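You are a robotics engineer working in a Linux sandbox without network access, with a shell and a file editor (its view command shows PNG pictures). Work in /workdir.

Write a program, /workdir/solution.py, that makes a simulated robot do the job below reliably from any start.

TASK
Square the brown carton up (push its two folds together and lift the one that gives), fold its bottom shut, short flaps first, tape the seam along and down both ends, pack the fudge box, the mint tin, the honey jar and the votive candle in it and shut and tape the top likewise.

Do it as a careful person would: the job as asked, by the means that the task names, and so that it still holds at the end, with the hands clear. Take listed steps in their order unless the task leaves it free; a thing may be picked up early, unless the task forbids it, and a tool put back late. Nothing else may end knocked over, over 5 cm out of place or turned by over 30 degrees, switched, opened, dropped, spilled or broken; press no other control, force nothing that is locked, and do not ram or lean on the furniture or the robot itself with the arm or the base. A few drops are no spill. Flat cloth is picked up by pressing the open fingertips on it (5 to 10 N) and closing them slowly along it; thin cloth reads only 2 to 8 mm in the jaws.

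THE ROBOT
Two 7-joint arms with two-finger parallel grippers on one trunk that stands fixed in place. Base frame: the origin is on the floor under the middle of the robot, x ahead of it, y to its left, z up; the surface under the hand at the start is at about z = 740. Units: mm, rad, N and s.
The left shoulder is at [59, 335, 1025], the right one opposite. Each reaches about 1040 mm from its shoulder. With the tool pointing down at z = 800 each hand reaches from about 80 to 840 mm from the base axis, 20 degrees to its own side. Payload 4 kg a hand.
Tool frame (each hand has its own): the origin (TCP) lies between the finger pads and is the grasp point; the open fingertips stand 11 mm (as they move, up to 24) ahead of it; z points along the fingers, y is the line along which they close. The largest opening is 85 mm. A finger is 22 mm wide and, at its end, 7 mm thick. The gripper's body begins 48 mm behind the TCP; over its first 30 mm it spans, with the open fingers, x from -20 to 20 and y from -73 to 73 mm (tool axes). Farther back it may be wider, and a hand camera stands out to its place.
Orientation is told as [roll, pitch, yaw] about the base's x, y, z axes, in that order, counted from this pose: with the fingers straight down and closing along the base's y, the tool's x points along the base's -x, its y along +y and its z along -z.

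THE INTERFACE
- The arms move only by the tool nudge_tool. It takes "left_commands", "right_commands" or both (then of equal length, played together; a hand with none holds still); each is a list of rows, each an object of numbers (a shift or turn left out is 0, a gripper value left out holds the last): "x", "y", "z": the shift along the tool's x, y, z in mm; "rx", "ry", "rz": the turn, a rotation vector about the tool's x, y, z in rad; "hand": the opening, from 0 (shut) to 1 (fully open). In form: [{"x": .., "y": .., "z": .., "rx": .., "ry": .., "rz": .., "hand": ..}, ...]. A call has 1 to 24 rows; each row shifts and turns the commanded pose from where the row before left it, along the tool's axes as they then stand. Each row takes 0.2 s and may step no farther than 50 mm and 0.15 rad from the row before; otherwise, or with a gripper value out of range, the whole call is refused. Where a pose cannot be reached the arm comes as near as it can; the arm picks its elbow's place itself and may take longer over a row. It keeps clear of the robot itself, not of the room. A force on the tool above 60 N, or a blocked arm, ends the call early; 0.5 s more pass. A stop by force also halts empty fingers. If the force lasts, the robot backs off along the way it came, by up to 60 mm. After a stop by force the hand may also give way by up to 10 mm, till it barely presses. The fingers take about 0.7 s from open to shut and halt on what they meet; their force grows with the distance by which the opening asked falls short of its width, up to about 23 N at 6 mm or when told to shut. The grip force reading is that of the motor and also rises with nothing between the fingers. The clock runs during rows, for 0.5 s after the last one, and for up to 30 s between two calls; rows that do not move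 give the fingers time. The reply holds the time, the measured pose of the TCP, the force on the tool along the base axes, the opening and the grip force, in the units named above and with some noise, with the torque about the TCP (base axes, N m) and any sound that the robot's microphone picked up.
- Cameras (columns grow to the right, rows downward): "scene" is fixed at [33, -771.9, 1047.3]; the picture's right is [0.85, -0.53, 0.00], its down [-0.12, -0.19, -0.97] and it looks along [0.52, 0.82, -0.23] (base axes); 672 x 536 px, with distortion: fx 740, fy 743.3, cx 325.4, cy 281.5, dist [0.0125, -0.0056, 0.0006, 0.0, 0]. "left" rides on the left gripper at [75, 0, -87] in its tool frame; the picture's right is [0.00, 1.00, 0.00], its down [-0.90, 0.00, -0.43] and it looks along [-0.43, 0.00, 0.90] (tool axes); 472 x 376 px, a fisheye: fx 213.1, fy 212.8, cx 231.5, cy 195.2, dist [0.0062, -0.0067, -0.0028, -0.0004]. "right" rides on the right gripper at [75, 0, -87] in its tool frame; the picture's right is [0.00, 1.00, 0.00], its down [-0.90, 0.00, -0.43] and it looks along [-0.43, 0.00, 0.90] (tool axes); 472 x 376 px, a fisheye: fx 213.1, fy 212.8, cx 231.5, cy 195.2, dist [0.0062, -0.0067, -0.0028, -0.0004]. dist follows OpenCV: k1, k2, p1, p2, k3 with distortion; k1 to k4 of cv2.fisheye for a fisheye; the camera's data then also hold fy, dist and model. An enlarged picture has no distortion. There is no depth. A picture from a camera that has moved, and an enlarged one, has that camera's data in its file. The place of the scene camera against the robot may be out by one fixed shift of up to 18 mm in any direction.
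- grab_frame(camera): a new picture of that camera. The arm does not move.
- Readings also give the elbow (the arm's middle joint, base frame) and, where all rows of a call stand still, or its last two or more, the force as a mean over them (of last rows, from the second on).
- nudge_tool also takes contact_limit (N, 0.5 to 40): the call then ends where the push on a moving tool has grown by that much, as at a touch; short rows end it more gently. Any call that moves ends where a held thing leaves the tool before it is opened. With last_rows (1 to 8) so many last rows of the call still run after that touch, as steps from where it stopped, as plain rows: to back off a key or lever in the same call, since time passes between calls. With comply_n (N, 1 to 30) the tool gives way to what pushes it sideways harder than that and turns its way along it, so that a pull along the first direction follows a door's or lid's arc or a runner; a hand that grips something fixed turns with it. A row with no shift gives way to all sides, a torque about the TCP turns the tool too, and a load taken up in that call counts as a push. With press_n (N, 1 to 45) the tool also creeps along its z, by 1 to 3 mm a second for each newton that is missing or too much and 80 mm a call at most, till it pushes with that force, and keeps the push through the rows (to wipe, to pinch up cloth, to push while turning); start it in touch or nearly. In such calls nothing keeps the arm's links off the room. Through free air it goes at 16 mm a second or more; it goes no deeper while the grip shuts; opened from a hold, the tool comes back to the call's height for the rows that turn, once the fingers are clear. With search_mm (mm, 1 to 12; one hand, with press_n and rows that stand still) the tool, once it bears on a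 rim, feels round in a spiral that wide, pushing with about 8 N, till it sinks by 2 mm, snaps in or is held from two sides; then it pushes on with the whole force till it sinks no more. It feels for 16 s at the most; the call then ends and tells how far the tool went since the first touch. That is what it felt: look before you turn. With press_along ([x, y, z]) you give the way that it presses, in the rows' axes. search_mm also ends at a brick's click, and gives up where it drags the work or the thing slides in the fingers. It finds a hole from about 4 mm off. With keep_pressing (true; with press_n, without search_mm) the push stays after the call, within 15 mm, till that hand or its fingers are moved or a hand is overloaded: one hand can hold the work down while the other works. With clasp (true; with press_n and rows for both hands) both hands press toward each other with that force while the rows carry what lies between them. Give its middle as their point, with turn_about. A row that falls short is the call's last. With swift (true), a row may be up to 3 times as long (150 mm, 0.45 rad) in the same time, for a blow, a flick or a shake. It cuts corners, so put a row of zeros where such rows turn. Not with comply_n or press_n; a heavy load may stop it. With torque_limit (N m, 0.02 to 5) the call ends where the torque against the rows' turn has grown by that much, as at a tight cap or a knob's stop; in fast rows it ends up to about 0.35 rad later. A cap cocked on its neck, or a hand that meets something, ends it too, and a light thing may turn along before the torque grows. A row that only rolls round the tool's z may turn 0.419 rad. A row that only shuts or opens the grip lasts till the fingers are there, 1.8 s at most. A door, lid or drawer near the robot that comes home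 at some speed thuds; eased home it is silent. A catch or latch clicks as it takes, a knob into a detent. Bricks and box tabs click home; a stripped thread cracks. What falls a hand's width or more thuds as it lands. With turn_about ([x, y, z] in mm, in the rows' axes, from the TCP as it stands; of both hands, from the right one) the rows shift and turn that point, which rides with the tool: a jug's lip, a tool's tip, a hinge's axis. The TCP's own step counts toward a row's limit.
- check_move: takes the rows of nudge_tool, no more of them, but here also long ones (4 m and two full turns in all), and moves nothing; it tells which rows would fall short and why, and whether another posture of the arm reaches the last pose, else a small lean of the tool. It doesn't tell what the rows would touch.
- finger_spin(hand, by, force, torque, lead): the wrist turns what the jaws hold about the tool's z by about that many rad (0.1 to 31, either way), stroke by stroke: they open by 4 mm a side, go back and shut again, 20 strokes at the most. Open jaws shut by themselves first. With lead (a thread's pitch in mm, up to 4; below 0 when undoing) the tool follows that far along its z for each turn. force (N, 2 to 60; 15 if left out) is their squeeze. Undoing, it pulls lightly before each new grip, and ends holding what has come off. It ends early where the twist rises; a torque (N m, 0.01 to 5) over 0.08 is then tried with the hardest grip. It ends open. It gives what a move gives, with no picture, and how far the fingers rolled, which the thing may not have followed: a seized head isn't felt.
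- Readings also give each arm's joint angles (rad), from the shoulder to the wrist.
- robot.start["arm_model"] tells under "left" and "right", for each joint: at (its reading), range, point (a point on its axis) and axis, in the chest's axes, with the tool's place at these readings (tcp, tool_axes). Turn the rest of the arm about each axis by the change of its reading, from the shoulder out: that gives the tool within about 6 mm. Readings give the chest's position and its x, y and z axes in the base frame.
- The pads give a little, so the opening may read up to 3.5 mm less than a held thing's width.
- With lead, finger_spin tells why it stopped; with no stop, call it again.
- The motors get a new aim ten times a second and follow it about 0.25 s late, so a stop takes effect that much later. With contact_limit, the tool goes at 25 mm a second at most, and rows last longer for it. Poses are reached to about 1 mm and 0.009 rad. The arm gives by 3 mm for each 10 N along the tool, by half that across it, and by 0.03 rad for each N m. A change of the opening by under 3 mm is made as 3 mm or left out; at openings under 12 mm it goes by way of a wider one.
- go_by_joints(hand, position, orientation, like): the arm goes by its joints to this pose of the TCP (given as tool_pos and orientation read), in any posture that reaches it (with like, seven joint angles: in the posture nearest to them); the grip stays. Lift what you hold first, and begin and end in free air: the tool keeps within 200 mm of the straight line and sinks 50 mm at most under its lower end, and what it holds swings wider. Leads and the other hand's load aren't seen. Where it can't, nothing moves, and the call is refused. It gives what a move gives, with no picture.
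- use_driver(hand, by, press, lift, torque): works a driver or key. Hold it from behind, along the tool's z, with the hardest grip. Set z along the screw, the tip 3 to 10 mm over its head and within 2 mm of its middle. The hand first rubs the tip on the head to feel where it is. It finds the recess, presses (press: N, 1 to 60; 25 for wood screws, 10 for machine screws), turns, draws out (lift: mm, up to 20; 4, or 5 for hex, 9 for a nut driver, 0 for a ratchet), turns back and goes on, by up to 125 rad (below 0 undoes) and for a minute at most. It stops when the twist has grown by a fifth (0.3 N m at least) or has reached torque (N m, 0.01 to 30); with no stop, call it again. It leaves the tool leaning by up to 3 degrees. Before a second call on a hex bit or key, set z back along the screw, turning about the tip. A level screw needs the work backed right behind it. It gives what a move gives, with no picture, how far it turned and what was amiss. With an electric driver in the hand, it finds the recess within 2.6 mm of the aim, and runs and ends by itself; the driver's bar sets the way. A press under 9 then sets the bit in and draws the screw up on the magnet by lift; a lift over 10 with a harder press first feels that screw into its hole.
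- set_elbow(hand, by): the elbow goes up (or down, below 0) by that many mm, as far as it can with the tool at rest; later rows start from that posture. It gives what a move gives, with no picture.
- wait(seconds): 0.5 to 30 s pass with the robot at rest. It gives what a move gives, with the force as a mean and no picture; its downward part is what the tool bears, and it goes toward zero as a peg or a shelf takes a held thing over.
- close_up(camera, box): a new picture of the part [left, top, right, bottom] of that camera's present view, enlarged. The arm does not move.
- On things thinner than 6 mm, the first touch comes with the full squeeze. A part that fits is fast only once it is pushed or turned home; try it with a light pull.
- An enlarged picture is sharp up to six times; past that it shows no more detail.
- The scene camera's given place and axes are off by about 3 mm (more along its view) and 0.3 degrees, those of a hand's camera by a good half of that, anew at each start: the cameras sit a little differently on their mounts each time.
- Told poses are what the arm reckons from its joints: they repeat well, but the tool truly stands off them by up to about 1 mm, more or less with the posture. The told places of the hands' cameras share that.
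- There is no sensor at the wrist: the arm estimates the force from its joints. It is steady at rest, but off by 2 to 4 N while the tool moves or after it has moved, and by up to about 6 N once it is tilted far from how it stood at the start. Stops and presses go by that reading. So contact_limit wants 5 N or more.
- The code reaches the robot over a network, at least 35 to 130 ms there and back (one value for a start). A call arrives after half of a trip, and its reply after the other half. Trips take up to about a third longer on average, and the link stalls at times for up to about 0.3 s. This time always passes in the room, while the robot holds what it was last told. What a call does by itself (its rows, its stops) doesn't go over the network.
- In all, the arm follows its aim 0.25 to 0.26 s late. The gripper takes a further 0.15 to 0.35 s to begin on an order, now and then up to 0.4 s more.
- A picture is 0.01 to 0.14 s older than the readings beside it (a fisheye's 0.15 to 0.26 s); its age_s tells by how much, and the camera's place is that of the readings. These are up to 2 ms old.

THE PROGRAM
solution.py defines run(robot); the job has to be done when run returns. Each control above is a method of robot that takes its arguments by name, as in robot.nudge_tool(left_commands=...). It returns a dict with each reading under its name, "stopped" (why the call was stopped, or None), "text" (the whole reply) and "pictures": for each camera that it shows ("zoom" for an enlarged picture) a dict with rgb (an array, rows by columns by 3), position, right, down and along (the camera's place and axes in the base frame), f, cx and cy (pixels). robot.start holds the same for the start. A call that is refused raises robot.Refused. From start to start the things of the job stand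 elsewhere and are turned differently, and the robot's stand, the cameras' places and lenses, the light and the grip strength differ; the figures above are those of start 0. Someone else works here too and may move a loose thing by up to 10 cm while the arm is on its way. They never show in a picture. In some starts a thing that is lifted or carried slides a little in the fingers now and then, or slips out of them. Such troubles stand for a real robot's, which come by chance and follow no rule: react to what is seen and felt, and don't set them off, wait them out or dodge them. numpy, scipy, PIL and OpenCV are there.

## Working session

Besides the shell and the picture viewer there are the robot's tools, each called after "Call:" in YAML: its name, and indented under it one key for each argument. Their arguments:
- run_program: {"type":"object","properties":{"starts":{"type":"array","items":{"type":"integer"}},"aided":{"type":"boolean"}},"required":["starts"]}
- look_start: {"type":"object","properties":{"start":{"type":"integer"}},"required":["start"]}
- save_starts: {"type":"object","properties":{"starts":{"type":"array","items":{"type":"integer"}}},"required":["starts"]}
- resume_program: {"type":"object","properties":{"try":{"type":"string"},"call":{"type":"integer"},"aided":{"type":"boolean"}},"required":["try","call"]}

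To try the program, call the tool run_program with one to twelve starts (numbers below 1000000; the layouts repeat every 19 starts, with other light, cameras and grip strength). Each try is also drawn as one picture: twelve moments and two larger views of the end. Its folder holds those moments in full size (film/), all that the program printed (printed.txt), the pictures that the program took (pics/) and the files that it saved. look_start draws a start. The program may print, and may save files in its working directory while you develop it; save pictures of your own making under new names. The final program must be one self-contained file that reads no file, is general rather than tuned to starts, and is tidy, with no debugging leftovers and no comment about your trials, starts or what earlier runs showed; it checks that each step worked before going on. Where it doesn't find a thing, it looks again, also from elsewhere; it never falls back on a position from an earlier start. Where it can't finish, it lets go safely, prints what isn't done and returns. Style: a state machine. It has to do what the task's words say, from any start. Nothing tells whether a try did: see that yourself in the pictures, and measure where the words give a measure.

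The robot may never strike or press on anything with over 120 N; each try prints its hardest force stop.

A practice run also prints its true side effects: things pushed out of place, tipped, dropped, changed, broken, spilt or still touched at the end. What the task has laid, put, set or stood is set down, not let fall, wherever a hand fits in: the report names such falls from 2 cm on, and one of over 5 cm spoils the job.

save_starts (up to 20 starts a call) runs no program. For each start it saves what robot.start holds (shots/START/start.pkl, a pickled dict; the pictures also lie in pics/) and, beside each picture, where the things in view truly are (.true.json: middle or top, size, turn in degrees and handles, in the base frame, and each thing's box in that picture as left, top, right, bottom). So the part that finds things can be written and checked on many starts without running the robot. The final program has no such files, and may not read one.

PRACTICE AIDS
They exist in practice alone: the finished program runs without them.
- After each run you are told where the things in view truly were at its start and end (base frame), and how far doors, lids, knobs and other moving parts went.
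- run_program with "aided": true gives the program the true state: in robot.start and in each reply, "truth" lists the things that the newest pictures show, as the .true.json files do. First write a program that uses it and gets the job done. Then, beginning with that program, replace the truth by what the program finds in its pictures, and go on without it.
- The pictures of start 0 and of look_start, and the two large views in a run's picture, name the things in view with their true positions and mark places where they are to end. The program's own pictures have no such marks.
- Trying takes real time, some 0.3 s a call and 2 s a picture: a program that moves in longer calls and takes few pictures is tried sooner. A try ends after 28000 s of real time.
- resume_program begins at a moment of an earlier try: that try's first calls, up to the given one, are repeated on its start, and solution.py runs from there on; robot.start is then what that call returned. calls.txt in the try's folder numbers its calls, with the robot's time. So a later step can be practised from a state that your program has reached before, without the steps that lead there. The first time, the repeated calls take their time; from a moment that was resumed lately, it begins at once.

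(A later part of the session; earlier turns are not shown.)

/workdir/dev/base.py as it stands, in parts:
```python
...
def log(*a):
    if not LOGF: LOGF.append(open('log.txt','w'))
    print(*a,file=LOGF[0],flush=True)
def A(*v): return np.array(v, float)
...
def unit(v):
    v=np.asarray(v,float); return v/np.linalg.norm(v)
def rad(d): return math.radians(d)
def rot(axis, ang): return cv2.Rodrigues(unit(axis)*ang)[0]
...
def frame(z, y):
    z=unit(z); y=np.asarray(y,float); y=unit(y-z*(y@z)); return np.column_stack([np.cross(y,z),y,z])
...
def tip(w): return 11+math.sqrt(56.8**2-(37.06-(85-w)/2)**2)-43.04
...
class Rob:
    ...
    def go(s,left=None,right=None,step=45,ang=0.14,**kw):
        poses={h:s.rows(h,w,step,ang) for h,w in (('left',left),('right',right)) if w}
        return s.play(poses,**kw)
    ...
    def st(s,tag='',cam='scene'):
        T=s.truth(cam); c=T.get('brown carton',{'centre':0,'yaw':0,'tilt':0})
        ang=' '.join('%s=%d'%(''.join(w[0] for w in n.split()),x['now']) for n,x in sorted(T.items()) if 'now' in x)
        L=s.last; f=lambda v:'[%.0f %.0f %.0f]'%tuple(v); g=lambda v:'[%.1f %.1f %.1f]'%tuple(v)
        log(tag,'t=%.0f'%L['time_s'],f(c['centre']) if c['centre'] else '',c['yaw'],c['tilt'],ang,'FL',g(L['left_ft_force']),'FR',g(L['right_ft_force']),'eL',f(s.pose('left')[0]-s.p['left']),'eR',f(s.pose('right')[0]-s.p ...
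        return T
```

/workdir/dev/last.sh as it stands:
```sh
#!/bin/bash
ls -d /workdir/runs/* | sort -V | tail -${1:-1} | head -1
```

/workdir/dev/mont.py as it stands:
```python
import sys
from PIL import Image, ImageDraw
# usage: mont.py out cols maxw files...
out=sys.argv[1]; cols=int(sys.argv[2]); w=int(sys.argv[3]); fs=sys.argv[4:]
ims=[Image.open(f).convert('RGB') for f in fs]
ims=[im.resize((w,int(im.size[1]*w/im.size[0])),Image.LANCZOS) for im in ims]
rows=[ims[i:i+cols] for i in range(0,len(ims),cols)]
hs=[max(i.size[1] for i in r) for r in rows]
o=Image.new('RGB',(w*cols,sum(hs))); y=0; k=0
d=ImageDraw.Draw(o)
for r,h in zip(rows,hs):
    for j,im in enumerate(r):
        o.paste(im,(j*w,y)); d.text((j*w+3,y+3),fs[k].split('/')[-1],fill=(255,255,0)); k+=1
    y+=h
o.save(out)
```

Call:
resume_program:
  try: "005_start0"
  call: 4
  aided: true

```text
start 0: the program ran to its end; ended at 40 s after 11 calls; force stops 0; side effects: favor carton is still touched; favor carton right is still touched; favor carton back is still touched; favor carton left is still touched; picture: runs/007_start0/film.png
truly, at the start (base frame, mm): brown carton middle [431.0, -118.0, 742.0], turned -86.0 degrees; fudge box middle [534.0, 71.0, 755.0], turned -25.0 degrees; brown carton inside top [386.0, -121.0, 818.0], turned -86.0 degrees; mint tin middle [408.0, 101.0, 752.0], turned 139.0 degrees; honey jar middle [459.0, 184.0, 761.0], turned -97.0 degrees; votive candle middle [539.0, 175.0, 759.0], turned -90.0 degrees; brown carton back top flap middle [530.0, -261.0, 751.0], turned to 0.0 degrees (shut 90.0, open 0.0); brown carton back wall middle [442.0, -268.0, 751.0], turned to 178.0 degrees (shut 90.0, open 0.0); brown carton right top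 flap middle [529.0, -296.0, 744.0], turned to -0.0 degrees (shut 90.0, open 0.0); brown carton right wall middle [444.0, -303.0, 744.0], turned to 2.0 degrees (shut 90.0, open 0.0); brown carton front top flap middle [519.0, -112.0, 742.0], turned to 0.0 degrees (shut 90.0, open 0.0); brown carton left top flap middle [513.0, -77.0, 748.0], turned to 0.0 degrees (shut 90.0, open 0.0); brown carton left wall middle [428.0, -83.0, 748.0], turned to 2.0 degrees (shut 90.0, open 0.0); brown carton back bottom flap middle [353.0, -274.0, 751.0], turned to 0.0 degrees (shut 90.0, open 0.0); brown carton right bottom flap middle [360.0, -309.0, 744.0], turned to -0.0 degrees (shut 90.0, open 0.0); brown carton front bottom flap middle [342.0, -125.0, 742.0], turned to 0.0 degrees (shut 90.0, open 0.0)
truly, at the end (base frame, mm): brown carton middle [430.0, -121.0, 747.0], turned -86.0 degrees; fudge box middle [534.0, 71.0, 755.0], turned -25.0 degrees; brown carton inside top [386.0, -128.0, 824.0], turned -86.0 degrees; mint tin middle [408.0, 101.0, 752.0], turned 139.0 degrees; honey jar middle [459.0, 184.0, 761.0], turned -97.0 degrees; votive candle middle [539.0, 175.0, 759.0], turned -90.0 degrees; brown carton right wall middle [443.0, -306.0, 745.0], turned to 5.3 degrees (shut 90.0, open 0.0); brown carton left wall middle [428.0, -86.0, 760.0], turned to 5.3 degrees (shut 90.0, open 0.0); brown carton left bottom flap middle [343.0, -92.0, 760.0], turned to 0.0 degrees (shut 90.0, open 0.0); brown carton back wall middle [441.0, -271.0, 758.0], turned to 174.7 degrees (shut 90.0, open 0.0); brown carton right top flap middle [528.0, -300.0, 745.0], turned to 0.1 degrees (shut 90.0, open 0.0); brown carton right bottom flap middle [358.0, -311.0, 745.0], turned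 to -0.0 degrees (shut 90.0, open 0.0); brown carton left top flap middle [513.0, -80.0, 760.0], turned to 0.0 degrees (shut 90.0, open 0.0); green tape gun middle [527.0, -513.0, 769.0], turned 36.0 degrees; brown carton back top flap middle [529.0, -265.0, 757.0], turned to 0.0 degrees (shut 90.0, open 0.0); brown carton back bottom flap middle [352.0, -277.0, 758.0], turned to 0.0 degrees (shut 90.0, open 0.0)
truly, parts that move: brown carton back top flap turns from 90 (shut) to 0 (open) degrees: 0 at the start, 0 to 0 on the way, 0 at the end; brown carton back wall turns from 90 (shut) to 0 (open) degrees: 178 at the start, 174.7 to 178 on the way, 174.7 at the end; brown carton right top flap turns from 90 (shut) to 0 (open) degrees: -0 at the start, -0 to 0.1 on the way, 0.1 at the end; brown carton right wall turns from 90 (shut) to 0 (open) degrees: 2 at the start, 2 to 5.3 on the way, 5.3 at the end; brown carton front top flap turns from 90 (shut) to 0 (open) degrees: 0 at the start, 0 to 0 on the way, 0 at the end; brown carton left top flap turns from 90 (shut) to 0 (open) degrees: 0 at the start, 0 to 0 on the way, 0 at the end; brown carton left wall turns from 90 (shut) to 0 (open) degrees: 2 at the start, 2 to 5.3 on the way, 5.3 at the end; brown carton back bottom flap turns from 90 (shut) to 0 (open) degrees: 0 at the start, 0 to 0 on the way, 0 at the end
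```

```bash
cd /workdir; cat $(dev/last.sh)/log.txt
```

```text
TRIAL 4 4 0 0
d 8 742.0 0 [2.0, 2.0] F [0.3, 14.0, 3.1] [1.7, -12.1, -0.3] tilt 0.7 -0.6
d 14 742.0 0 [2.0, 2.0] F [-0.8, 22.8, 6.3] [2.1, -23.0, -0.6] tilt 1.3 -1.1
d 20 742.0 0 [2.0, 2.0] F [-3.3, 31.9, 9.8] [2.3, -31.7, -1.0] tilt 2.0 -1.6
   TXT stopped in row 5 (left hand): the held thing left the tool; the commanded pose is now the measured one
STOP stopped in row 5 (left hand): the held thing left the tool; the commanded pose is now the measured one
TRIAL 4 0 15 0
d 8 750.0 2 [2.0, 2.0] F [-0.7, 14.1, -1.2] [1.1, -11.6, 0.2] tilt 1.1 -0.4
d 14 747.0 3 [5.3, 5.3] F [-1.2, 22.1, -0.4] [1.1, -21.5, -0.8] tilt 1.7 -0.8
pic t=40 [430 -121 747] -86.0 3 bb=0 bt=0 bw=174 lb=0 lt=0 lw=5 rb=0 rt=0 rw=5 FL [-1.2 22.1 -0.4] FR [1.1 -21.5 -0.8] eL [-1 14 -4] eR [1 -12 1]
```

```bash
cd /workdir; cat dev/base.py > solution.py; cat >> solution.py <<'EOF'
def run(robot):
    b=Rob(robot)
    eu=A(math.cos(rad(4)),math.sin(rad(4)),0); ev=np.cross(Z,eu); o=A(430.5,-121,740)
    P=lambda u,v,z:o+eu*u+ev*v+Z*z
    Rl=rot(eu,rad(-4))@frame(-Z,eu)
    Rr=frame(-Z,-eu)
    L=lambda v,z,R=Rl:P(0,v,z)-R[:,2]*tip(68)+R[:,0]*11
    Rt=lambda v,z,R=Rr:P(0,v,z)-R[:,2]*tip(68)+R[:,0]*11+Z*22*max(0,-R[2,0])
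    b.p['left']=L(110-14-2,16.5+0); b.R['left']=Rl; b.p['right']=Rt(-260+14+3,0); b.R['right']=Rr
    b.st('start')
    for th,sq,tr in ((8,10,0),(12,6,0),(20,4,0),(30,3,0),(45,3,10),(60,3,20),(75,3,25),(90,3,25),(100,3,28)):
        t=rad(th); R=rot(eu,rad(tr))@Rr
        b.go(left=[(L(-110+220*math.cos(t)+3.5*math.sin(t)-sq,220*math.sin(t)-min(th,25)*0.8),Rl)],right=[(Rt(-260+sq-3.5*math.sin(t),0,R),R)],step=8,ang=0.03)
        b.st('th %d'%th,None if th not in (30,60,90) else 'scene')
    b.go(left=[(b.p['left']+ev*150,Rl)],step=10); b.st('back')
    b.last=robot.wait(seconds=5); b.st('wait')
EOF
```

```text
(no output)
```

Call:
resume_program:
  try: "007_start0"
  call: 10
  aided: true

```text
start 0: the program ran to its end; ended at 60 s after 17 calls; force stops 0; side effects: favor gun is still touched; picture: runs/008_start0/film.png
truly, at the start (base frame, mm): brown carton middle [431.0, -118.0, 742.0], turned -86.0 degrees; fudge box middle [534.0, 71.0, 755.0], turned -25.0 degrees; brown carton inside top [386.0, -121.0, 818.0], turned -86.0 degrees; mint tin middle [408.0, 101.0, 752.0], turned 139.0 degrees; honey jar middle [459.0, 184.0, 761.0], turned -97.0 degrees; votive candle middle [539.0, 175.0, 759.0], turned -90.0 degrees; brown carton back top flap middle [530.0, -261.0, 751.0], turned to 0.0 degrees (shut 90.0, open 0.0); brown carton back wall middle [442.0, -268.0, 751.0], turned to 178.0 degrees (shut 90.0, open 0.0); brown carton right top flap middle [529.0, -296.0, 744.0], turned to -0.0 degrees (shut 90.0, open 0.0); brown carton right wall middle [444.0, -303.0, 744.0], turned to 2.0 degrees (shut 90.0, open 0.0); brown carton front top flap middle [519.0, -112.0, 742.0], turned to 0.0 degrees (shut 90.0, open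 0.0); brown carton left top flap middle [513.0, -77.0, 748.0], turned to 0.0 degrees (shut 90.0, open 0.0); brown carton left wall middle [428.0, -83.0, 748.0], turned to 2.0 degrees (shut 90.0, open 0.0); brown carton back bottom flap middle [353.0, -274.0, 751.0], turned to 0.0 degrees (shut 90.0, open 0.0); brown carton right bottom flap middle [360.0, -309.0, 744.0], turned to -0.0 degrees (shut 90.0, open 0.0); brown carton front bottom flap middle [342.0, -125.0, 742.0], turned to 0.0 degrees (shut 90.0, open 0.0)
truly, at the end (base frame, mm): brown carton middle [430.0, -122.0, 742.0], turned -86.0 degrees; fudge box middle [534.0, 71.0, 755.0], turned -25.0 degrees; brown carton inside top [385.0, -125.0, 818.0], turned -86.0 degrees; mint tin middle [408.0, 101.0, 752.0], turned 139.0 degrees; honey jar middle [459.0, 184.0, 761.0], turned -97.0 degrees; votive candle middle [539.0, 175.0, 759.0], turned -90.0 degrees; brown carton right wall middle [443.0, -307.0, 744.0], turned to 2.0 degrees (shut 90.0, open 0.0); green tape gun middle [530.0, -520.0, 769.0], turned 36.0 degrees; brown carton right top flap middle [528.0, -300.0, 744.0], turned to -0.0 degrees (shut 90.0, open 0.0); brown carton right bottom flap middle [358.0, -313.0, 744.0], turned to -0.0 degrees (shut 90.0, open 0.0); brown carton back wall middle [441.0, -271.0, 751.0], turned to 178.0 degrees (shut 90.0, open 0.0); brown carton back top flap middle [529.0, -265.0, 751.0], turned to 0.0 degrees (shut 90.0, open 0.0); brown carton back bottom flap middle [352.0, -278.0, 751.0], turned to 0.0 degrees (shut 90.0, open 0.0); brown carton left wall middle [427.0, -87.0, 748.0], turned to 2.0 degrees (shut 90.0, open 0.0); brown carton left top flap middle [512.0, -81.0, 748.0], turned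 to 0.0 degrees (shut 90.0, open 0.0); brown carton left bottom flap middle [342.0, -93.0, 748.0], turned to 0.0 degrees (shut 90.0, open 0.0)
truly, parts that move: brown carton back top flap turns from 90 (shut) to 0 (open) degrees: 0 at the start, 0 to 0 on the way, 0 at the end; brown carton back wall turns from 90 (shut) to 0 (open) degrees: 178 at the start, 178 to 178 on the way, 178 at the end; brown carton right top flap turns from 90 (shut) to 0 (open) degrees: -0 at the start, -0 to -0 on the way, -0 at the end; brown carton right wall turns from 90 (shut) to 0 (open) degrees: 2 at the start, 2 to 2 on the way, 2 at the end; brown carton front top flap turns from 90 (shut) to 0 (open) degrees: 0 at the start, 0 to 0 on the way, 0 at the end; brown carton left top flap turns from 90 (shut) to 0 (open) degrees: 0 at the start, 0 to 0 on the way, 0 at the end; brown carton left wall turns from 90 (shut) to 0 (open) degrees: 2 at the start, 2 to 2 on the way, 2 at the end; brown carton back bottom flap turns from 90 (shut) to 0 (open) degrees: 0 at the start, 0 to 0 on the way, 0 at the end
```

```bash
cd /workdir; cat $(dev/last.sh)/log.txt; cat runs/007_start0/calls.txt;  D=$(dev/last.sh); python3 dev/mont.py pics/m.png 3 500 $(ls $D/pics/*.png | tail -6)
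```

```text
start t=36 [430 -122 742] -86.0 0 bb=0 bt=0 bw=178 lb=0 lt=0 lw=2 rb=0 rt=0 rw=2 FL [1.1 0.2 -0.4] FR [0.0 1.1 -0.2] eL [-1 27 -10] eR [3 -25 6]
th 8 t=36 [430 -122 742] -86.0 0 bb=0 bt=0 bw=178 lb=0 lt=0 lw=2 rb=0 rt=0 rw=2 FL [0.6 0.5 -0.7] FR [-1.3 0.8 1.4] eL [-1 27 -11] eR [3 -25 5]
th 12 t=37 [430 -122 742] -86.0 0 bb=0 bt=0 bw=178 lb=0 lt=0 lw=2 rb=0 rt=0 rw=2 FL [0.3 0.9 -1.0] FR [-0.3 0.5 1.7] eL [-1 27 -10] eR [3 -24 5]
th 20 t=39 [430 -122 742] -86.0 0 bb=0 bt=0 bw=178 lb=0 lt=0 lw=2 rb=0 rt=0 rw=2 FL [0.9 1.3 -1.3] FR [-0.9 2.0 0.5] eL [-1 27 -10] eR [2 -25 5]
th 30 t=40 [430 -122 742] -86.0 0 bb=0 bt=0 bw=178 lb=0 lt=0 lw=2 rb=0 rt=0 rw=2 FL [-0.4 0.9 -1.3] FR [0.0 1.5 -1.0] eL [-1 27 -10] eR [3 -25 5]
th 45 t=42 [430 -122 742] -86.0 0 bb=0 bt=0 bw=178 lb=0 lt=0 lw=2 rb=0 rt=0 rw=2 FL [1.2 2.0 -1.1] FR [0.3 0.6 0.4] eL [-1 27 -10] eR [3 -25 5]
th 60 t=44 [430 -122 742] -86.0 0 bb=0 bt=0 bw=178 ft=0 lb=0 lt=0 lw=2 rb=0 rw=2 FL [0.8 1.8 0.2] FR [0.5 1.2 3.3] eL [-2 27 -10] eR [3 -24 5]
th 75 t=47 [430 -122 742] -86.0 0 bb=0 bt=0 bw=178 fb=0 lb=0 lt=0 lw=2 rb=0 rw=2 FL [1.0 1.5 -0.5] FR [0.0 1.3 1.0] eL [-2 26 -11] eR [3 -24 5]
th 90 t=49 [430 -122 742] -86.0 0 bb=0 bt=0 bw=178 fb=0 ft=0 lw=2 rb=0 rt=0 rw=2 FL [0.5 1.6 -0.3] FR [-0.2 1.0 1.2] eL [-2 26 -10] eR [3 -24 5]
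th 100 t=50 [430 -122 742] -86.0 0 bb=0 bt=0 bw=178 fb=0 ft=0 lw=2 rb=0 rt=0 rw=2 FL [1.7 1.1 0.1] FR [-2.0 1.4 -0.1] eL [-2 26 -11] eR [3 -25 5]
back t=54 [430 -122 742] -86.0 0 bb=0 bt=0 bw=178 ft=0 lb=0 lt=0 lw=2 rb=0 rw=2 FL [2.1 0.1 0.4] FR [-2.0 1.2 0.3] eL [-2 27 -10] eR [3 -25 5]
wait t=60 [430 -122 742] -86.0 0 bb=0 bt=0 bw=178 ft=0 lb=0 lt=0 lw=2 rb=0 rw=2 FL [2.2 0.2 0.2] FR [-1.9 1.1 0.1] eL [-2 26 -11] eR [3 -25 5]
1 11.5 s go_by_joints
2 26.7 s go_by_joints
3 28.6 s nudge_tool
4 28.6 s grab_frame
5 29.8 s nudge_tool
6 31.0 s nudge_tool
7 31.7 s nudge_tool
8 32.7 s nudge_tool
9 34.1 s nudge_tool
10 35.5 s nudge_tool
11 36.6 s nudge_tool
12 37.8 s nudge_tool
13 39.1 s nudge_tool
14 40.1 s nudge_tool
15 40.1 s grab_frame
```

```bash
cd /workdir; sed -i 's/(45,3,10),(60,3,20),(75,3,25),(90,3,25),(100,3,28)/(45,3,5),(60,3,10),(75,3,15),(90,3,20),(95,3,22)/' solution.py
```

```text
(no output)
```

Call:
resume_program:
  try: "007_start0"
  call: 14
  aided: true

```text
start 0: the program ran to its end; ended at 65 s after 17 calls; force stops 0; side effects: none; picture: runs/009_start0/film.png
truly, at the start (base frame, mm): brown carton middle [431.0, -118.0, 742.0], turned -86.0 degrees; fudge box middle [534.0, 71.0, 755.0], turned -25.0 degrees; brown carton inside top [386.0, -121.0, 818.0], turned -86.0 degrees; mint tin middle [408.0, 101.0, 752.0], turned 139.0 degrees; honey jar middle [459.0, 184.0, 761.0], turned -97.0 degrees; votive candle middle [539.0, 175.0, 759.0], turned -90.0 degrees; brown carton back top flap middle [530.0, -261.0, 751.0], turned to 0.0 degrees (shut 90.0, open 0.0); brown carton back wall middle [442.0, -268.0, 751.0], turned to 178.0 degrees (shut 90.0, open 0.0); brown carton right top flap middle [529.0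, -296.0, 744.0], turned to -0.0 degrees (shut 90.0, open 0.0); brown carton right wall middle [444.0, -303.0, 744.0], turned to 2.0 degrees (shut 90.0, open 0.0); brown carton front top flap middle [519.0, -112.0, 742.0], turned to 0.0 degrees (shut 90.0, open 0.0); brown carton left top flap middle [513.0, -77.0, 748.0], turned to 0.0 degrees (shut 90.0, open 0.0); brown carton left wall middle [428.0, -83.0, 748.0], turned to 2.0 degrees (shut 90.0, open 0.0); brown carton back bottom flap middle [353.0, -274.0, 751.0], turned to 0.0 degrees (shut 90.0, open 0.0); brown carton right bottom flap middle [360.0, -309.0, 744.0], turned to -0.0 degrees (shut 90.0, open 0.0); brown carton front bottom flap middle [342.0, -125.0, 742.0], turned to 0.0 degrees (shut 90.0, open 0.0)
truly, at the end (base frame, mm): brown carton middle [430.0, -121.0, 742.0], turned -86.0 degrees; fudge box middle [534.0, 71.0, 755.0], turned -25.0 degrees; mint tin middle [408.0, 101.0, 752.0], turned 139.0 degrees; honey jar middle [459.0, 184.0, 761.0], turned -97.0 degrees; votive candle middle [539.0, 175.0, 759.0], turned -90.0 degrees; brown carton right wall middle [442.0, -292.0, 787.0], turned to 36.8 degrees (shut 90.0, open 0.0); green tape gun middle [527.0, -513.0, 769.0], turned 36.0 degrees; brown carton right top flap middle [526.0, -286.0, 787.0], turned to 0.1 degrees (shut 90.0, open 0.0); brown carton right bottom flap middle [357.0, -298.0, 787.0], turned to 0.1 degrees (shut 90.0, open 0.0); brown carton left wall middle [427.0, -70.0, 790.0], turned to 36.8 degrees (shut 90.0, open 0.0); brown carton back wall middle [438.0, -241.0, 835.0], turned to 143.2 degrees (shut 90.0, open 0.0); brown carton left bottom flap middle [342.0, -76.0, 790.0], turned to 0.1 degrees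 (shut 90.0, open 0.0); brown carton left top flap middle [512.0, -65.0, 790.0], turned to 0.1 degrees (shut 90.0, open 0.0); brown carton back bottom flap middle [350.0, -247.0, 835.0], turned to 0.0 degrees (shut 90.0, open 0.0); brown carton back top flap middle [527.0, -235.0, 835.0], turned to 0.0 degrees (shut 90.0, open 0.0); brown carton front bottom flap middle [342.0, -127.0, 742.0], turned to 0.2 degrees (shut 90.0, open 0.0)
truly, parts that move: brown carton back top flap turns from 90 (shut) to 0 (open) degrees: 0 at the start, 0 to 0 on the way, 0 at the end; brown carton back wall turns from 90 (shut) to 0 (open) degrees: 178 at the start, 80.9 to 178 on the way, 143.2 at the end; brown carton right top flap turns from 90 (shut) to 0 (open) degrees: -0 at the start, -0 to 0.1 on the way, 0.1 at the end; brown carton right wall turns from 90 (shut) to 0 (open) degrees: 2 at the start, 2 to 99.2 on the way, 36.8 at the end; brown carton front top flap turns from 90 (shut) to 0 (open) degrees: 0 at the start, 0 to 0 on the way, 0 at the end; brown carton left top flap turns from 90 (shut) to 0 (open) degrees: 0 at the start, 0 to 0.1 on the way, 0.1 at the end; brown carton left wall turns from 90 (shut) to 0 (open) degrees: 2 at the start, 2 to 99.1 on the way, 36.8 at the end; brown carton back bottom flap turns from 90 (shut) to 0 (open) degrees: 0 at the start, 0 to 0 on the way, 0 at the end
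```

```bash
cd /workdir; cat $(dev/last.sh)/log.txt;  D=$(dev/last.sh); python3 dev/mont.py pics/m.png 3 500 $(ls $D/pics/*.png | tail -6)
```

```text
start t=40 [430 -121 747] -86.0 3 bb=0 bt=0 bw=174 lb=0 lt=0 lw=5 rb=0 rt=0 rw=5 FL [-1.2 22.1 -0.4] FR [1.1 -21.5 -0.8] eL [-1 15 -4] eR [1 -16 1]
th 8 t=41 [431 -123 752] -86.0 5 bb=0 bt=0 bw=172 lb=0 lt=0 lw=7 rb=0 rt=0 rw=7 FL [-1.1 12.6 -1.7] FR [0.8 -10.7 -2.3] eL [-1 9 -3] eR [1 -11 0]
th 12 t=42 [430 -124 761] -86.0 7 bb=0 bt=0 bw=172 lb=0 lt=0 lw=7 rb=0 rt=0 rw=7 FL [-0.3 7.7 -0.4] FR [1.3 -4.9 -0.7] eL [-1 6 -2] eR [0 -8 0]
th 20 t=43 [431 -129 777] -86.0 11 bb=0 bt=0 bw=172 lb=0 lt=0 lw=7 rb=0 rt=0 rw=7 FL [0.0 9.3 0.0] FR [-0.1 -5.4 -0.6] eL [-1 6 -1] eR [-0 -9 -0]
th 30 t=45 [432 -136 786] -86.0 23 bb=0 bt=0 bw=154 lb=0 lt=0 lw=25 rb=0 rt=0 rw=25 FL [0.3 10.1 1.1] FR [0.4 -8.8 -2.4] eL [-0 6 -1] eR [0 -9 -0]
th 45 t=48 [435 -154 811] -87.0 39 bb=0 bt=0 bw=138 lb=0 lt=0 lw=41 rb=0 rt=0 rw=41 FL [-0.6 13.6 7.8] FR [-1.6 -12.5 -1.1] eL [0 8 4] eR [1 -11 -0]
th 60 t=50 [437 -178 832] -87.0 55 bb=0 bt=0 bw=121 fb=0 lb=0 lt=0 lw=58 rb=0 rt=0 rw=58 FL [-2.5 14.9 16.3] FR [2.0 -11.8 -0.9] eL [1 6 10] eR [1 -12 0]
th 75 t=53 [439 -206 847] -87.0 72 bb=0 bt=0 bw=103 lb=0 lt=0 lw=76 rb=0 rt=0 rw=76 FL [-2.9 10.7 20.6] FR [-1.1 -8.4 -2.1] eL [0 1 16] eR [1 -10 0]
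th 90 t=55 [440 -235 853] -87.0 87 bb=0 bt=0 bw=86 fb=0 lb=0 lt=0 lw=93 rb=0 rt=0 rw=93 FL [-2.8 8.9 24.8] FR [2.4 -11.2 -1.6] eL [-0 -1 20] eR [1 -11 1]
th 95 t=56 [441 -245 853] 94.0 92 bb=0 bt=0 bw=80 fb=0 lb=0 lt=0 lw=99 rb=0 rt=0 rw=99 FL [-2.4 9.4 24.9] FR [2.5 -16.8 -0.1] eL [-1 -0 20] eR [1 -13 1]
   TXT stopped in row 13 (left hand): the held thing left the tool; the commanded pose is now the measured one
STOP stopped in row 13 (left hand): the held thing left the tool; the commanded pose is now the measured one
back t=59 [432 -143 803] -86.0 34 bb=0 bt=0 bw=139 fb=0 ft=0 lb=0 lt=0 lw=40 rb=0 rt=0 rw=40 FL [0.1 -0.3 0.4] FR [0.9 -1.5 1.0] eL [0 0 0] eR [-0 -3 -0]
wait t=64 [430 -121 742] -86.0 0 bb=0 bt=0 bw=143 fb=0 lb=0 lt=0 lw=36 rb=0 rt=0 rw=36 FL [-0.2 -0.2 0.3] FR [0.9 -1.6 1.1] eL [-0 -0 0] eR [-0 -3 -0]
```

View /workdir/pics/m.png

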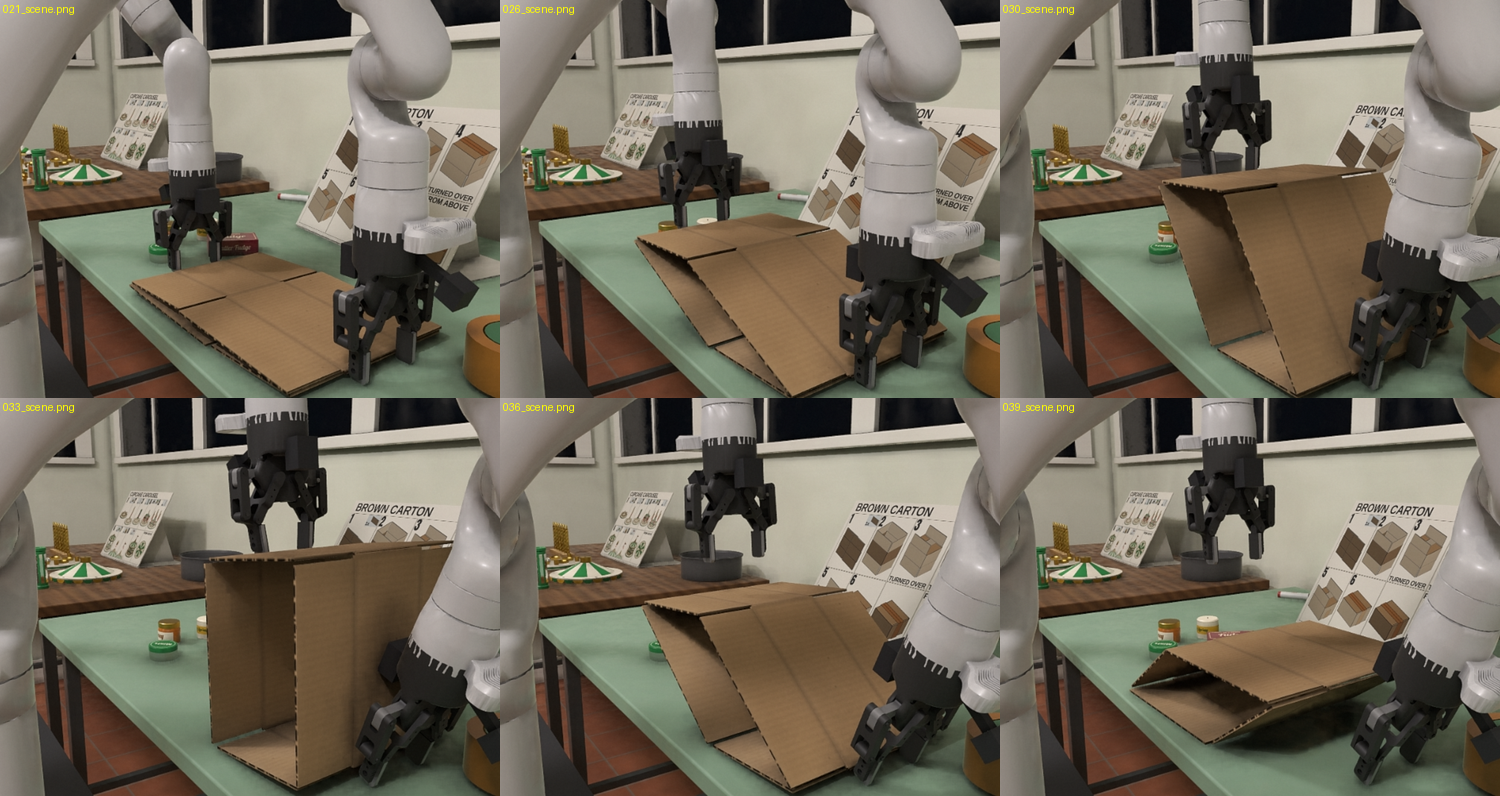

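```bash
cd /workdir; cat dev/base.py > solution.py; cat >> solution.py <<'EOF'
def run(robot):
    b=Rob(robot)
    eu=A(math.cos(rad(4)),math.sin(rad(4)),0); ev=np.cross(Z,eu); o=A(430.5,-121,740)
    P=lambda u,v,z:o+eu*u+ev*v+Z*z
    Rl=rot(eu,rad(-4))@frame(-Z,eu)
    Rr=frame(-Z,-eu)
    L=lambda v,z,R=Rl:P(0,v,z)-R[:,2]*tip(68)+R[:,0]*11
    Rt=lambda v,z,R=Rr:P(0,v,z)-R[:,2]*tip(68)+R[:,0]*11+Z*22*max(0,-R[2,0])
    b.p['left']=L(110-14,15+1.5); b.R['left']=Rl; b.p['right']=Rt(-260+14,0); b.R['right']=Rr
    b.st('start',None)
    def pose(th,sq,vb):
        t=rad(th); a=A(vb+220*math.cos(t),3.5+220*math.sin(t)); c=A(vb-150,3.5); d=unit(c-a)
        a=a+d*sq*(0.5+0.5*abs(d[0]))
        return a,c[0]+sq*abs(d[0])
    for th,sq,vb,tr in ((8,14,-110,0),(12,10,-108,0),(20,6,-100,0),(30,4,-85,0),(45,4,-55,0),(60,4,-20,5),(75,4,10,12),(85,4,30,18)):
        t=rad(th); R=rot(eu,rad(tr))@Rr; a,c=pose(th,sq,vb)
        b.go(left=[(L(a[0],a[1]-3.5),Rl)],right=[(Rt(c-3.5*math.sin(t),0,R),R)],step=8,ang=0.03)
        b.st('th %d'%th,None)
    b.st('pic'); robot.close_up(camera='scene',box=[150,60,350,220])
    b.go(right=[(b.p['right']-ev*60+Z*30,None),(P(0,-330,260),Rr)]); b.st('right away')
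    def arc(t0,t1):
        way=[]
        for th in np.linspace(t0,t1,int(abs(t1-t0)/3)+2)[1:]:
            t=rad(th); way.append((L(30+217*math.cos(t)-2,217*math.sin(t)),Rl))
        b.go(left=way)
        b.st('th %d'%t1,None)
    arc(85,100); arc(100,115); arc(115,130); arc(130,140); arc(140,150); b.st('pic')
    arc(150,130); arc(130,110); b.st('pic')
    b.go(left=[(b.p['left']+Z*40,Rl)],step=10); b.st('up',None)
    b.go(left=[(b.p['left']+Z*40,Rl)],step=10); b.st('up',None)
    b.last=robot.wait(seconds=5); b.st('wait')
EOF
```

```text
(no output)
```

Call:
resume_program:
  try: "007_start0"
  call: 14
  aided: true

```text
start 0: the program ran to its end; ended at 75 s after 25 calls; force stops 0; side effects: none; picture: runs/010_start0/film.png
truly, at the start (base frame, mm): brown carton middle [431.0, -118.0, 742.0], turned -86.0 degrees; fudge box middle [534.0, 71.0, 755.0], turned -25.0 degrees; brown carton inside top [386.0, -121.0, 818.0], turned -86.0 degrees; mint tin middle [408.0, 101.0, 752.0], turned 139.0 degrees; honey jar middle [459.0, 184.0, 761.0], turned -97.0 degrees; votive candle middle [539.0, 175.0, 759.0], turned -90.0 degrees; brown carton back top flap middle [530.0, -261.0, 751.0], turned to 0.0 degrees (shut 90.0, open 0.0); brown carton back wall middle [442.0, -268.0, 751.0], turned to 178.0 degrees (shut 90.0, open 0.0); brown carton right top flap middle [529.0, -296.0, 744.0], turned to -0.0 degrees (shut 90.0, open 0.0); brown carton right wall middle [444.0, -303.0, 744.0], turned to 2.0 degrees (shut 90.0, open 0.0); brown carton front top flap middle [519.0, -112.0, 742.0], turned to 0.0 degrees (shut 90.0, open 0.0); brown carton left top flap middle [513.0, -77.0, 748.0], turned to 0.0 degrees (shut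 90.0, open 0.0); brown carton left wall middle [428.0, -83.0, 748.0], turned to 2.0 degrees (shut 90.0, open 0.0); brown carton back bottom flap middle [353.0, -274.0, 751.0], turned to 0.0 degrees (shut 90.0, open 0.0); brown carton right bottom flap middle [360.0, -309.0, 744.0], turned to -0.0 degrees (shut 90.0, open 0.0); brown carton front bottom flap middle [342.0, -125.0, 742.0], turned to 0.0 degrees (shut 90.0, open 0.0)
truly, at the end (base frame, mm): brown carton middle [395.0, -449.0, 892.0], turned 94.0 degrees; fudge box middle [534.0, 71.0, 755.0], turned -25.0 degrees; mint tin middle [408.0, 101.0, 752.0], turned 139.0 degrees; honey jar middle [459.0, 184.0, 761.0], turned -97.0 degrees; votive candle middle [539.0, 175.0, 759.0], turned -90.0 degrees; brown carton front top flap middle [481.0, -443.0, 916.0], turned to 0.1 degrees (shut 90.0, open 0.0); brown carton left top flap middle [499.0, -508.0, 855.0], turned to 0.0 degrees (shut 90.0, open 0.0); brown carton left wall middle [417.0, -514.0, 832.0], turned to 52.5 degrees (shut 90.0, open 0.0); brown carton front bottom flap middle [310.0, -456.0, 869.0], turned to 0.1 degrees (shut 90.0, open 0.0); brown carton right top flap middle [482.0, -286.0, 857.0], turned to 0.1 degrees (shut 90.0, open 0.0); brown carton back top flap middle [507.0, -350.0, 799.0], turned to 1.5 degrees (shut 90.0, open 0.0); brown carton left bottom flap middle [335.0, -520.0, 809.0], turned to 0.0 degrees (shut 90.0, open 0.0); brown carton right wall middle [400.0, -292.0, 834.0], turned to 52.5 degrees (shut 90.0, open 0.0); brown carton back wall middle [422.0, -356.0, 774.0], turned to 127.5 degrees (shut 90.0, open 0.0); green tape gun middle [527.0, -513.0, 769.0], turned 36.0 degrees; brown carton right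 bottom flap middle [319.0, -298.0, 812.0], turned to 0.1 degrees (shut 90.0, open 0.0)
truly, parts that move: brown carton back top flap turns from 90 (shut) to 0 (open) degrees: 0 at the start, 0 to 1.5 on the way, 1.5 at the end; brown carton back wall turns from 90 (shut) to 0 (open) degrees: 178 at the start, 65.6 to 178 on the way, 127.5 at the end; brown carton right top flap turns from 90 (shut) to 0 (open) degrees: -0 at the start, -0 to 0.1 on the way, 0.1 at the end; brown carton right wall turns from 90 (shut) to 0 (open) degrees: 2 at the start, 2 to 114.4 on the way, 52.5 at the end; brown carton front top flap turns from 90 (shut) to 0 (open) degrees: 0 at the start, 0 to 0.1 on the way, 0.1 at the end; brown carton left top flap turns from 90 (shut) to 0 (open) degrees: 0 at the start, 0 to 0 on the way, 0 at the end; brown carton left wall turns from 90 (shut) to 0 (open) degrees: 2 at the start, 2 to 114.4 on the way, 52.5 at the end; brown carton back bottom flap turns from 90 (shut) to 0 (open) degrees: 0 at the start, 0 to 1.2 on the way, 1.2 at the end
```

```bash
cd /workdir; cat $(dev/last.sh)/log.txt | sed -E 's/ (bb|bt|fb|ft|lb|lt|rb|rt)=0//g';  D=$(dev/last.sh); python3 dev/mont.py pics/m.png 3 500 $(ls $D/pics/*.png | tail -6)
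```

```text
start t=40 [431 -121 747] -86.0 3 bw=174 lw=5 rw=5 FL [-1.2 22.1 -0.4] FR [1.1 -21.5 -0.8] eL [-1 13 -4] eR [1 -13 1]
th 8 t=41 [431 -122 754] -86.0 6 bw=171 lw=8 rw=8 FL [-2.2 22.1 -0.4] FR [1.1 -22.0 -1.1] eL [-1 14 -4] eR [1 -13 1]
th 12 t=42 [431 -122 762] -86.0 11 bw=167 lw=12 rw=12 FL [-0.8 16.0 0.9] FR [1.5 -16.3 -0.8] eL [-0 10 -2] eR [0 -10 0]
th 20 t=43 [430 -118 778] -86.0 19 bw=158 lw=21 rw=21 FL [0.5 11.3 1.0] FR [1.5 -9.9 -0.1] eL [-1 6 -1] eR [0 -7 0]
th 30 t=45 [430 -112 796] -86.0 29 bw=148 lw=31 rw=31 FL [1.6 8.6 1.8] FR [0.2 -7.7 0.1] eL [-1 3 0] eR [0 -6 -0]
th 45 t=47 [429 -99 819] -86.0 44 bw=133 lw=46 rw=46 FL [-0.8 8.5 6.4] FR [1.3 -7.8 1.6] eL [0 3 3] eR [0 -5 -0]
th 60 t=49 [428 -87 837] -86.0 59 bw=117 lw=62 rw=62 FL [-0.9 7.1 5.7] FR [2.6 -9.2 -1.1] eL [0 1 4] eR [-1 -5 -0]
th 75 t=50 [428 -85 849] -86.0 74 bw=101 lw=78 rw=78 FL [1.4 5.0 6.2] FR [0.7 -6.5 -0.7] eL [0 -1 5] eR [0 -5 -0]
th 85 t=52 [428 -83 852] -86.0 84 bw=91 lw=88 rw=88 FL [0.6 6.4 7.9] FR [1.7 -6.0 -1.7] eL [0 1 5] eR [1 -5 -0]
pic t=52 [428 -83 852] -86.0 84 bw=91 lw=88 rw=88 FL [0.6 6.4 7.9] FR [1.7 -6.0 -1.7] eL [0 1 5] eR [1 -5 -0]
right away t=54 [428 -84 853] -86.0 84 bw=96 lw=84 rw=84 FL [0.3 3.0 7.1] FR [-0.5 0.3 -2.0] eL [0 -1 5] eR [-1 -2 1]
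th 100 t=56 [430 -114 852] 94.0 99 bw=80 lw=99 rw=99 FL [0.6 2.5 9.4] FR [-0.5 0.3 -1.8] eL [0 -3 7] eR [-1 -1 0]
th 115 t=58 [432 -141 844] 94.0 114 bw=65 lw=114 rw=114 FL [0.9 -0.7 9.6] FR [-0.5 0.3 -1.9] eL [0 -3 8] eR [-1 -1 0]
   TXT stopped in row 5 (left hand): the held thing left the tool; the commanded pose is now the measured one
STOP stopped in row 5 (left hand): the held thing left the tool; the commanded pose is now the measured one
th 130 t=60 [394 -431 905] 95.0 164 bb=1 bt=1 bw=118 lw=61 rw=61 FL [0.6 0.5 0.0] FR [-0.4 0.3 -1.9] eL [0 0 0] eR [-1 -1 0]
th 140 t=61 [393 -433 902] 94.0 164 bb=1 bt=1 bw=120 lw=59 rw=59 FL [0.5 1.5 0.7] FR [0.6 0.4 -0.9] eL [0 -0 -0] eR [-1 -1 0]
th 150 t=62 [395 -449 892] 94.0 165 bb=1 bt=1 bw=127 lw=52 rw=52 FL [0.3 1.7 0.0] FR [0.6 0.4 -1.0] eL [-0 -0 0] eR [-1 -1 0]
pic t=62 [395 -449 892] 94.0 165 bb=1 bt=1 bw=127 lw=52 rw=52 FL [0.3 1.7 0.0] FR [0.6 0.4 -1.0] eL [-0 -0 0] eR [-1 -1 0]
th 130 t=64 [395 -449 892] 94.0 165 bt=1 bw=127 lw=52 rw=52 FL [0.0 -0.3 -0.8] FR [0.3 0.1 -0.6] eL [0 -0 -0] eR [-1 -1 0]
th 110 t=66 [395 -449 892] 94.0 165 bt=1 bw=127 lw=52 rw=52 FL [0.7 0.0 -1.0] FR [0.3 -0.1 -0.7] eL [0 0 1] eR [-1 -1 0]
pic t=66 [395 -449 892] 94.0 165 bt=1 bw=127 lw=52 rw=52 FL [0.7 0.0 -1.0] FR [0.3 -0.1 -0.7] eL [0 0 1] eR [-1 -1 0]
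up t=68 [395 -449 892] 94.0 165 bt=1 bw=127 lw=52 rw=52 FL [0.3 1.1 -0.5] FR [0.3 0.0 -0.7] eL [-0 0 0] eR [-1 -1 0]
up t=69 [395 -449 892] 94.0 165 bt=1 bw=127 lw=52 rw=52 FL [0.1 0.9 -0.7] FR [0.4 0.1 -0.7] eL [0 0 0] eR [-1 -1 0]
wait t=74 [395 -449 892] 94.0 165 bt=1 bw=127 lw=52 rw=52 FL [0.3 1.1 -0.8] FR [0.4 0.0 -0.8] eL [0 0 -0] eR [-1 -1 0]
```

View /workdir/pics/m.png

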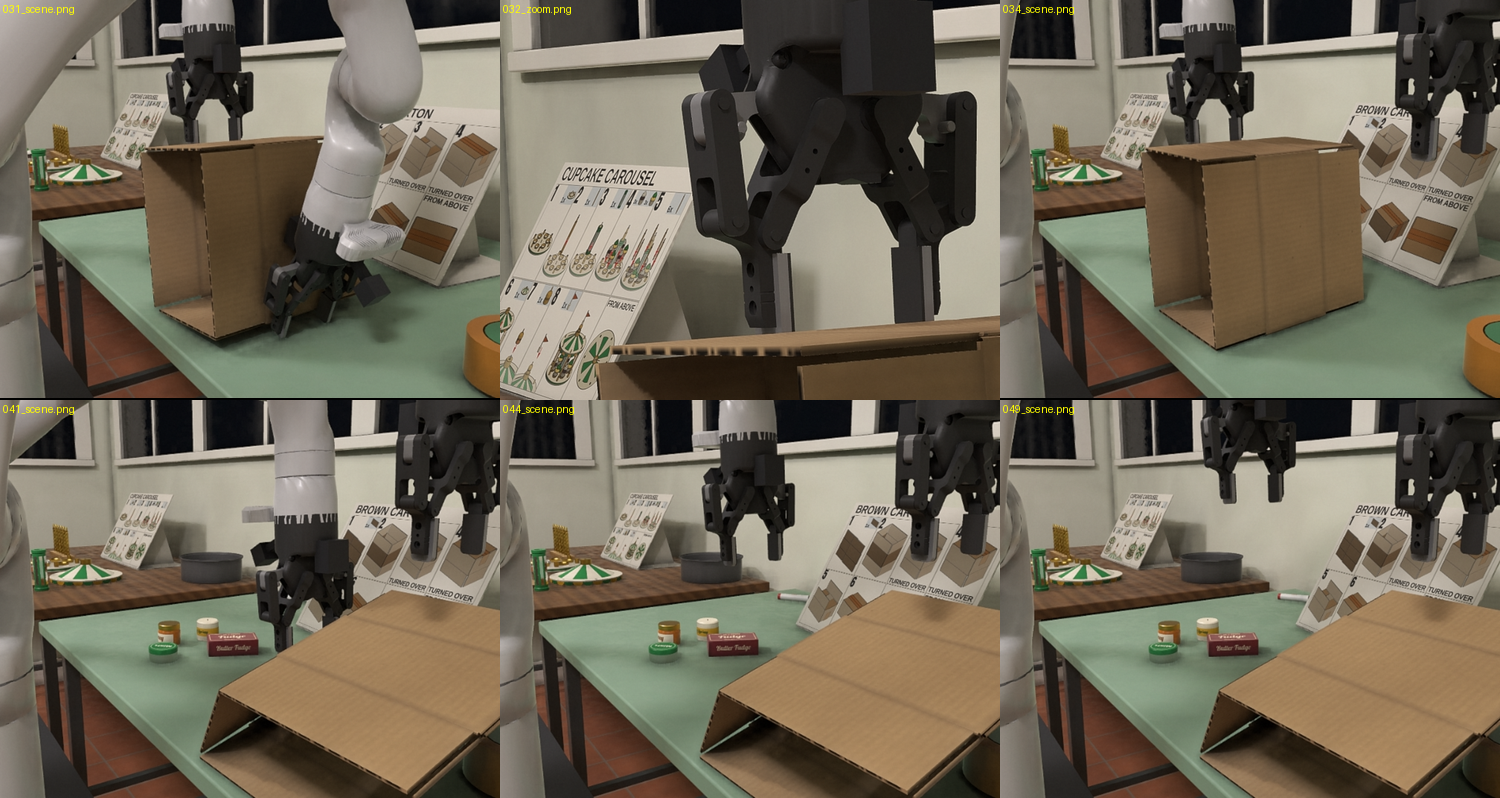

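```bash
cd /workdir; sed -n '22,30p' runs/010_start0/calls.txt; cat dev/base.py > solution.py; cat >> solution.py <<'EOF'
def run(robot):
    b=Rob(robot)
    eu=A(math.cos(rad(4)),math.sin(rad(4)),0); ev=np.cross(Z,eu); o=A(430.5,-121,740)
    P=lambda u,v,z:o+eu*u+ev*v+Z*z
    Rl=rot(eu,rad(-4))@frame(-Z,eu)
    L=lambda v,z,R=Rl:P(0,v,z)-R[:,2]*tip(68)+R[:,0]*11
    b.p['left']=L(30+219*math.cos(rad(85))-1.4,217); b.R['left']=Rl
    T=b.st('start',None); log(T['left bottom'] if 'left bottom' in T else None)
    R=rot(eu,rad(-30))@frame(-Z,eu)
    b.go(left=[(L(30+10,218.5,R),R)],ang=0.05); b.st('tilt')
    b.go(left=[(L(30+2,218.5,R),R)],ang=0.05); T=b.st('sq',None)
    for n in T:
        if 'pivot' in T[n]: log(n,T[n]['centre'],T[n]['pivot'],T[n]['axis'])
    h=np.array(T['left bottom']['pivot'])
    def F(a,pitch,r=50,extra=0):
        R=rot(eu,rad(15))@rot(ev,rad(-pitch))@frame(-Z,ev)
        a=rad(a); d=-eu*math.cos(a)-Z*math.sin(a); n=Z*math.cos(a)-eu*math.sin(a)
        c=h+d*r+n*(3.5+extra)
        return (c-R[:,2]*tip(0)+R[:,0]*11,R,0)
    b.go(right=[F(0,10,50,60)]); b.go(right=[F(0,10,50,10)]); b.st('over')
    def arc(a0,a1):
        b.go(right=[F(a,10+max(0,a-60)*0.6) for a in np.linspace(a0,a1,int(abs(a1-a0)/8)+2)[1:]]); b.st('a %d'%a1,None)
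    arc(0,45); arc(45,90); b.st('pic'); arc(90,0); b.st('pic')
    arc(0,110); arc(110,125); b.st('pic'); arc(125,20); b.st('pic')
EOF
```

```text
22 51.8 s nudge_tool
23 51.8 s grab_frame
24 51.9 s close_up
25 54.2 s nudge_tool
26 54.2 s grab_frame
27 56.0 s nudge_tool
28 57.8 s nudge_tool
29 59.6 s nudge_tool
30 61.0 s nudge_tool
```

Call:
resume_program:
  try: "010_start0"
  call: 25
  aided: true

```text
start 0: the program ran to its end; ended at 77 s after 16 calls; force stops 0; side effects: favor carton left is still touched; picture: runs/011_start0/film.png
truly, at the start (base frame, mm): brown carton middle [431.0, -118.0, 742.0], turned -86.0 degrees; fudge box middle [534.0, 71.0, 755.0], turned -25.0 degrees; brown carton inside top [386.0, -121.0, 818.0], turned -86.0 degrees; mint tin middle [408.0, 101.0, 752.0], turned 139.0 degrees; honey jar middle [459.0, 184.0, 761.0], turned -97.0 degrees; votive candle middle [539.0, 175.0, 759.0], turned -90.0 degrees; brown carton back top flap middle [530.0, -261.0, 751.0], turned to 0.0 degrees (shut 90.0, open 0.0); brown carton back wall middle [442.0, -268.0, 751.0], turned to 178.0 degrees (shut 90.0, open 0.0); brown carton right top flap middle [529.0, -296.0, 744.0], turned to -0.0 degrees (shut 90.0, open 0.0); brown carton right wall middle [444.0, -303.0, 744.0], turned to 2.0 degrees (shut 90.0, open 0.0); brown carton front top flap middle [519.0, -112.0, 742.0], turned to 0.0 degrees (shut 90.0, open 0.0); brown carton left top flap middle [513.0, -77.0, 748.0], turned to 0.0 degrees (shut 90.0, open 0.0); brown carton left wall middle [428.0, -83.0, 748.0], turned to 2.0 degrees (shut 90.0, open 0.0); brown carton back bottom flap middle [353.0, -274.0, 751.0], turned to 0.0 degrees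 (shut 90.0, open 0.0); brown carton right bottom flap middle [360.0, -309.0, 744.0], turned to -0.0 degrees (shut 90.0, open 0.0); brown carton front bottom flap middle [342.0, -125.0, 742.0], turned to 0.0 degrees (shut 90.0, open 0.0)
truly, at the end (base frame, mm): brown carton middle [471.0, -102.0, 852.0], turned -73.0 degrees; fudge box middle [534.0, 71.0, 755.0], turned -25.0 degrees; brown carton inside top [450.0, -187.0, 864.0], turned -73.0 degrees; mint tin middle [408.0, 101.0, 752.0], turned 139.0 degrees; honey jar middle [459.0, 184.0, 761.0], turned -97.0 degrees; votive candle middle [539.0, 175.0, 759.0], turned -90.0 degrees; brown carton left wall middle [488.0, -159.0, 963.0], turned to 80.8 degrees (shut 90.0, open 0.0); brown carton left bottom flap middle [417.0, -180.0, 936.0], turned to 43.6 degrees (shut 90.0, open 0.0); brown carton front bottom flap middle [385.0, -124.0, 851.0], turned to -5.6 degrees (shut 90.0, open 0.0); brown carton left top flap middle [569.0, -134.0, 963.0], turned to 0.0 degrees (shut 90.0, open 0.0); brown carton front top flap middle [556.0, -76.0, 852.0], turned to 0.0 degrees (shut 90.0, open 0.0); brown carton back bottom flap middle [430.0, -275.0, 853.0], turned to 0.0 degrees (shut 90.0, open 0.0); brown carton back wall middle [515.0, -249.0, 853.0], turned to 99.2 degrees (shut 90.0, open 0.0); brown carton back top flap middle [600.0, -223.0, 853.0], turned to 0.0 degrees (shut 90.0, open 0.0); brown carton right bottom flap middle [417.0, -217.0, 742.0], turned to 0.1 degrees (shut 90.0, open 0.0); brown carton right wall middle [498.0, -192.0, 742.0], turned to 80.8 degrees (shut 90.0, open 0.0)
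truly, parts that move: brown carton back top flap turns from 90 (shut) to 0 (open) degrees: 0 at the start, 0 to 0 on the way, 0 at the end; brown carton back wall turns from 90 (shut) to 0 (open) degrees: 178 at the start, 91.1 to 178 on the way, 99.2 at the end; brown carton right top flap turns from 90 (shut) to 0 (open) degrees: -0 at the start, -0 to 0.5 on the way, 0.5 at the end; brown carton right wall turns from 90 (shut) to 0 (open) degrees: 2 at the start, 2 to 88.9 on the way, 80.8 at the end; brown carton front top flap turns from 90 (shut) to 0 (open) degrees: 0 at the start, 0 to 0 on the way, 0 at the end; brown carton left top flap turns from 90 (shut) to 0 (open) degrees: 0 at the start, 0 to 0 on the way, 0 at the end; brown carton left wall turns from 90 (shut) to 0 (open) degrees: 2 at the start, 2 to 88.9 on the way, 80.8 at the end; brown carton back bottom flap turns from 90 (shut) to 0 (open) degrees: 0 at the start, 0 to 0 on the way, 0 at the end
```

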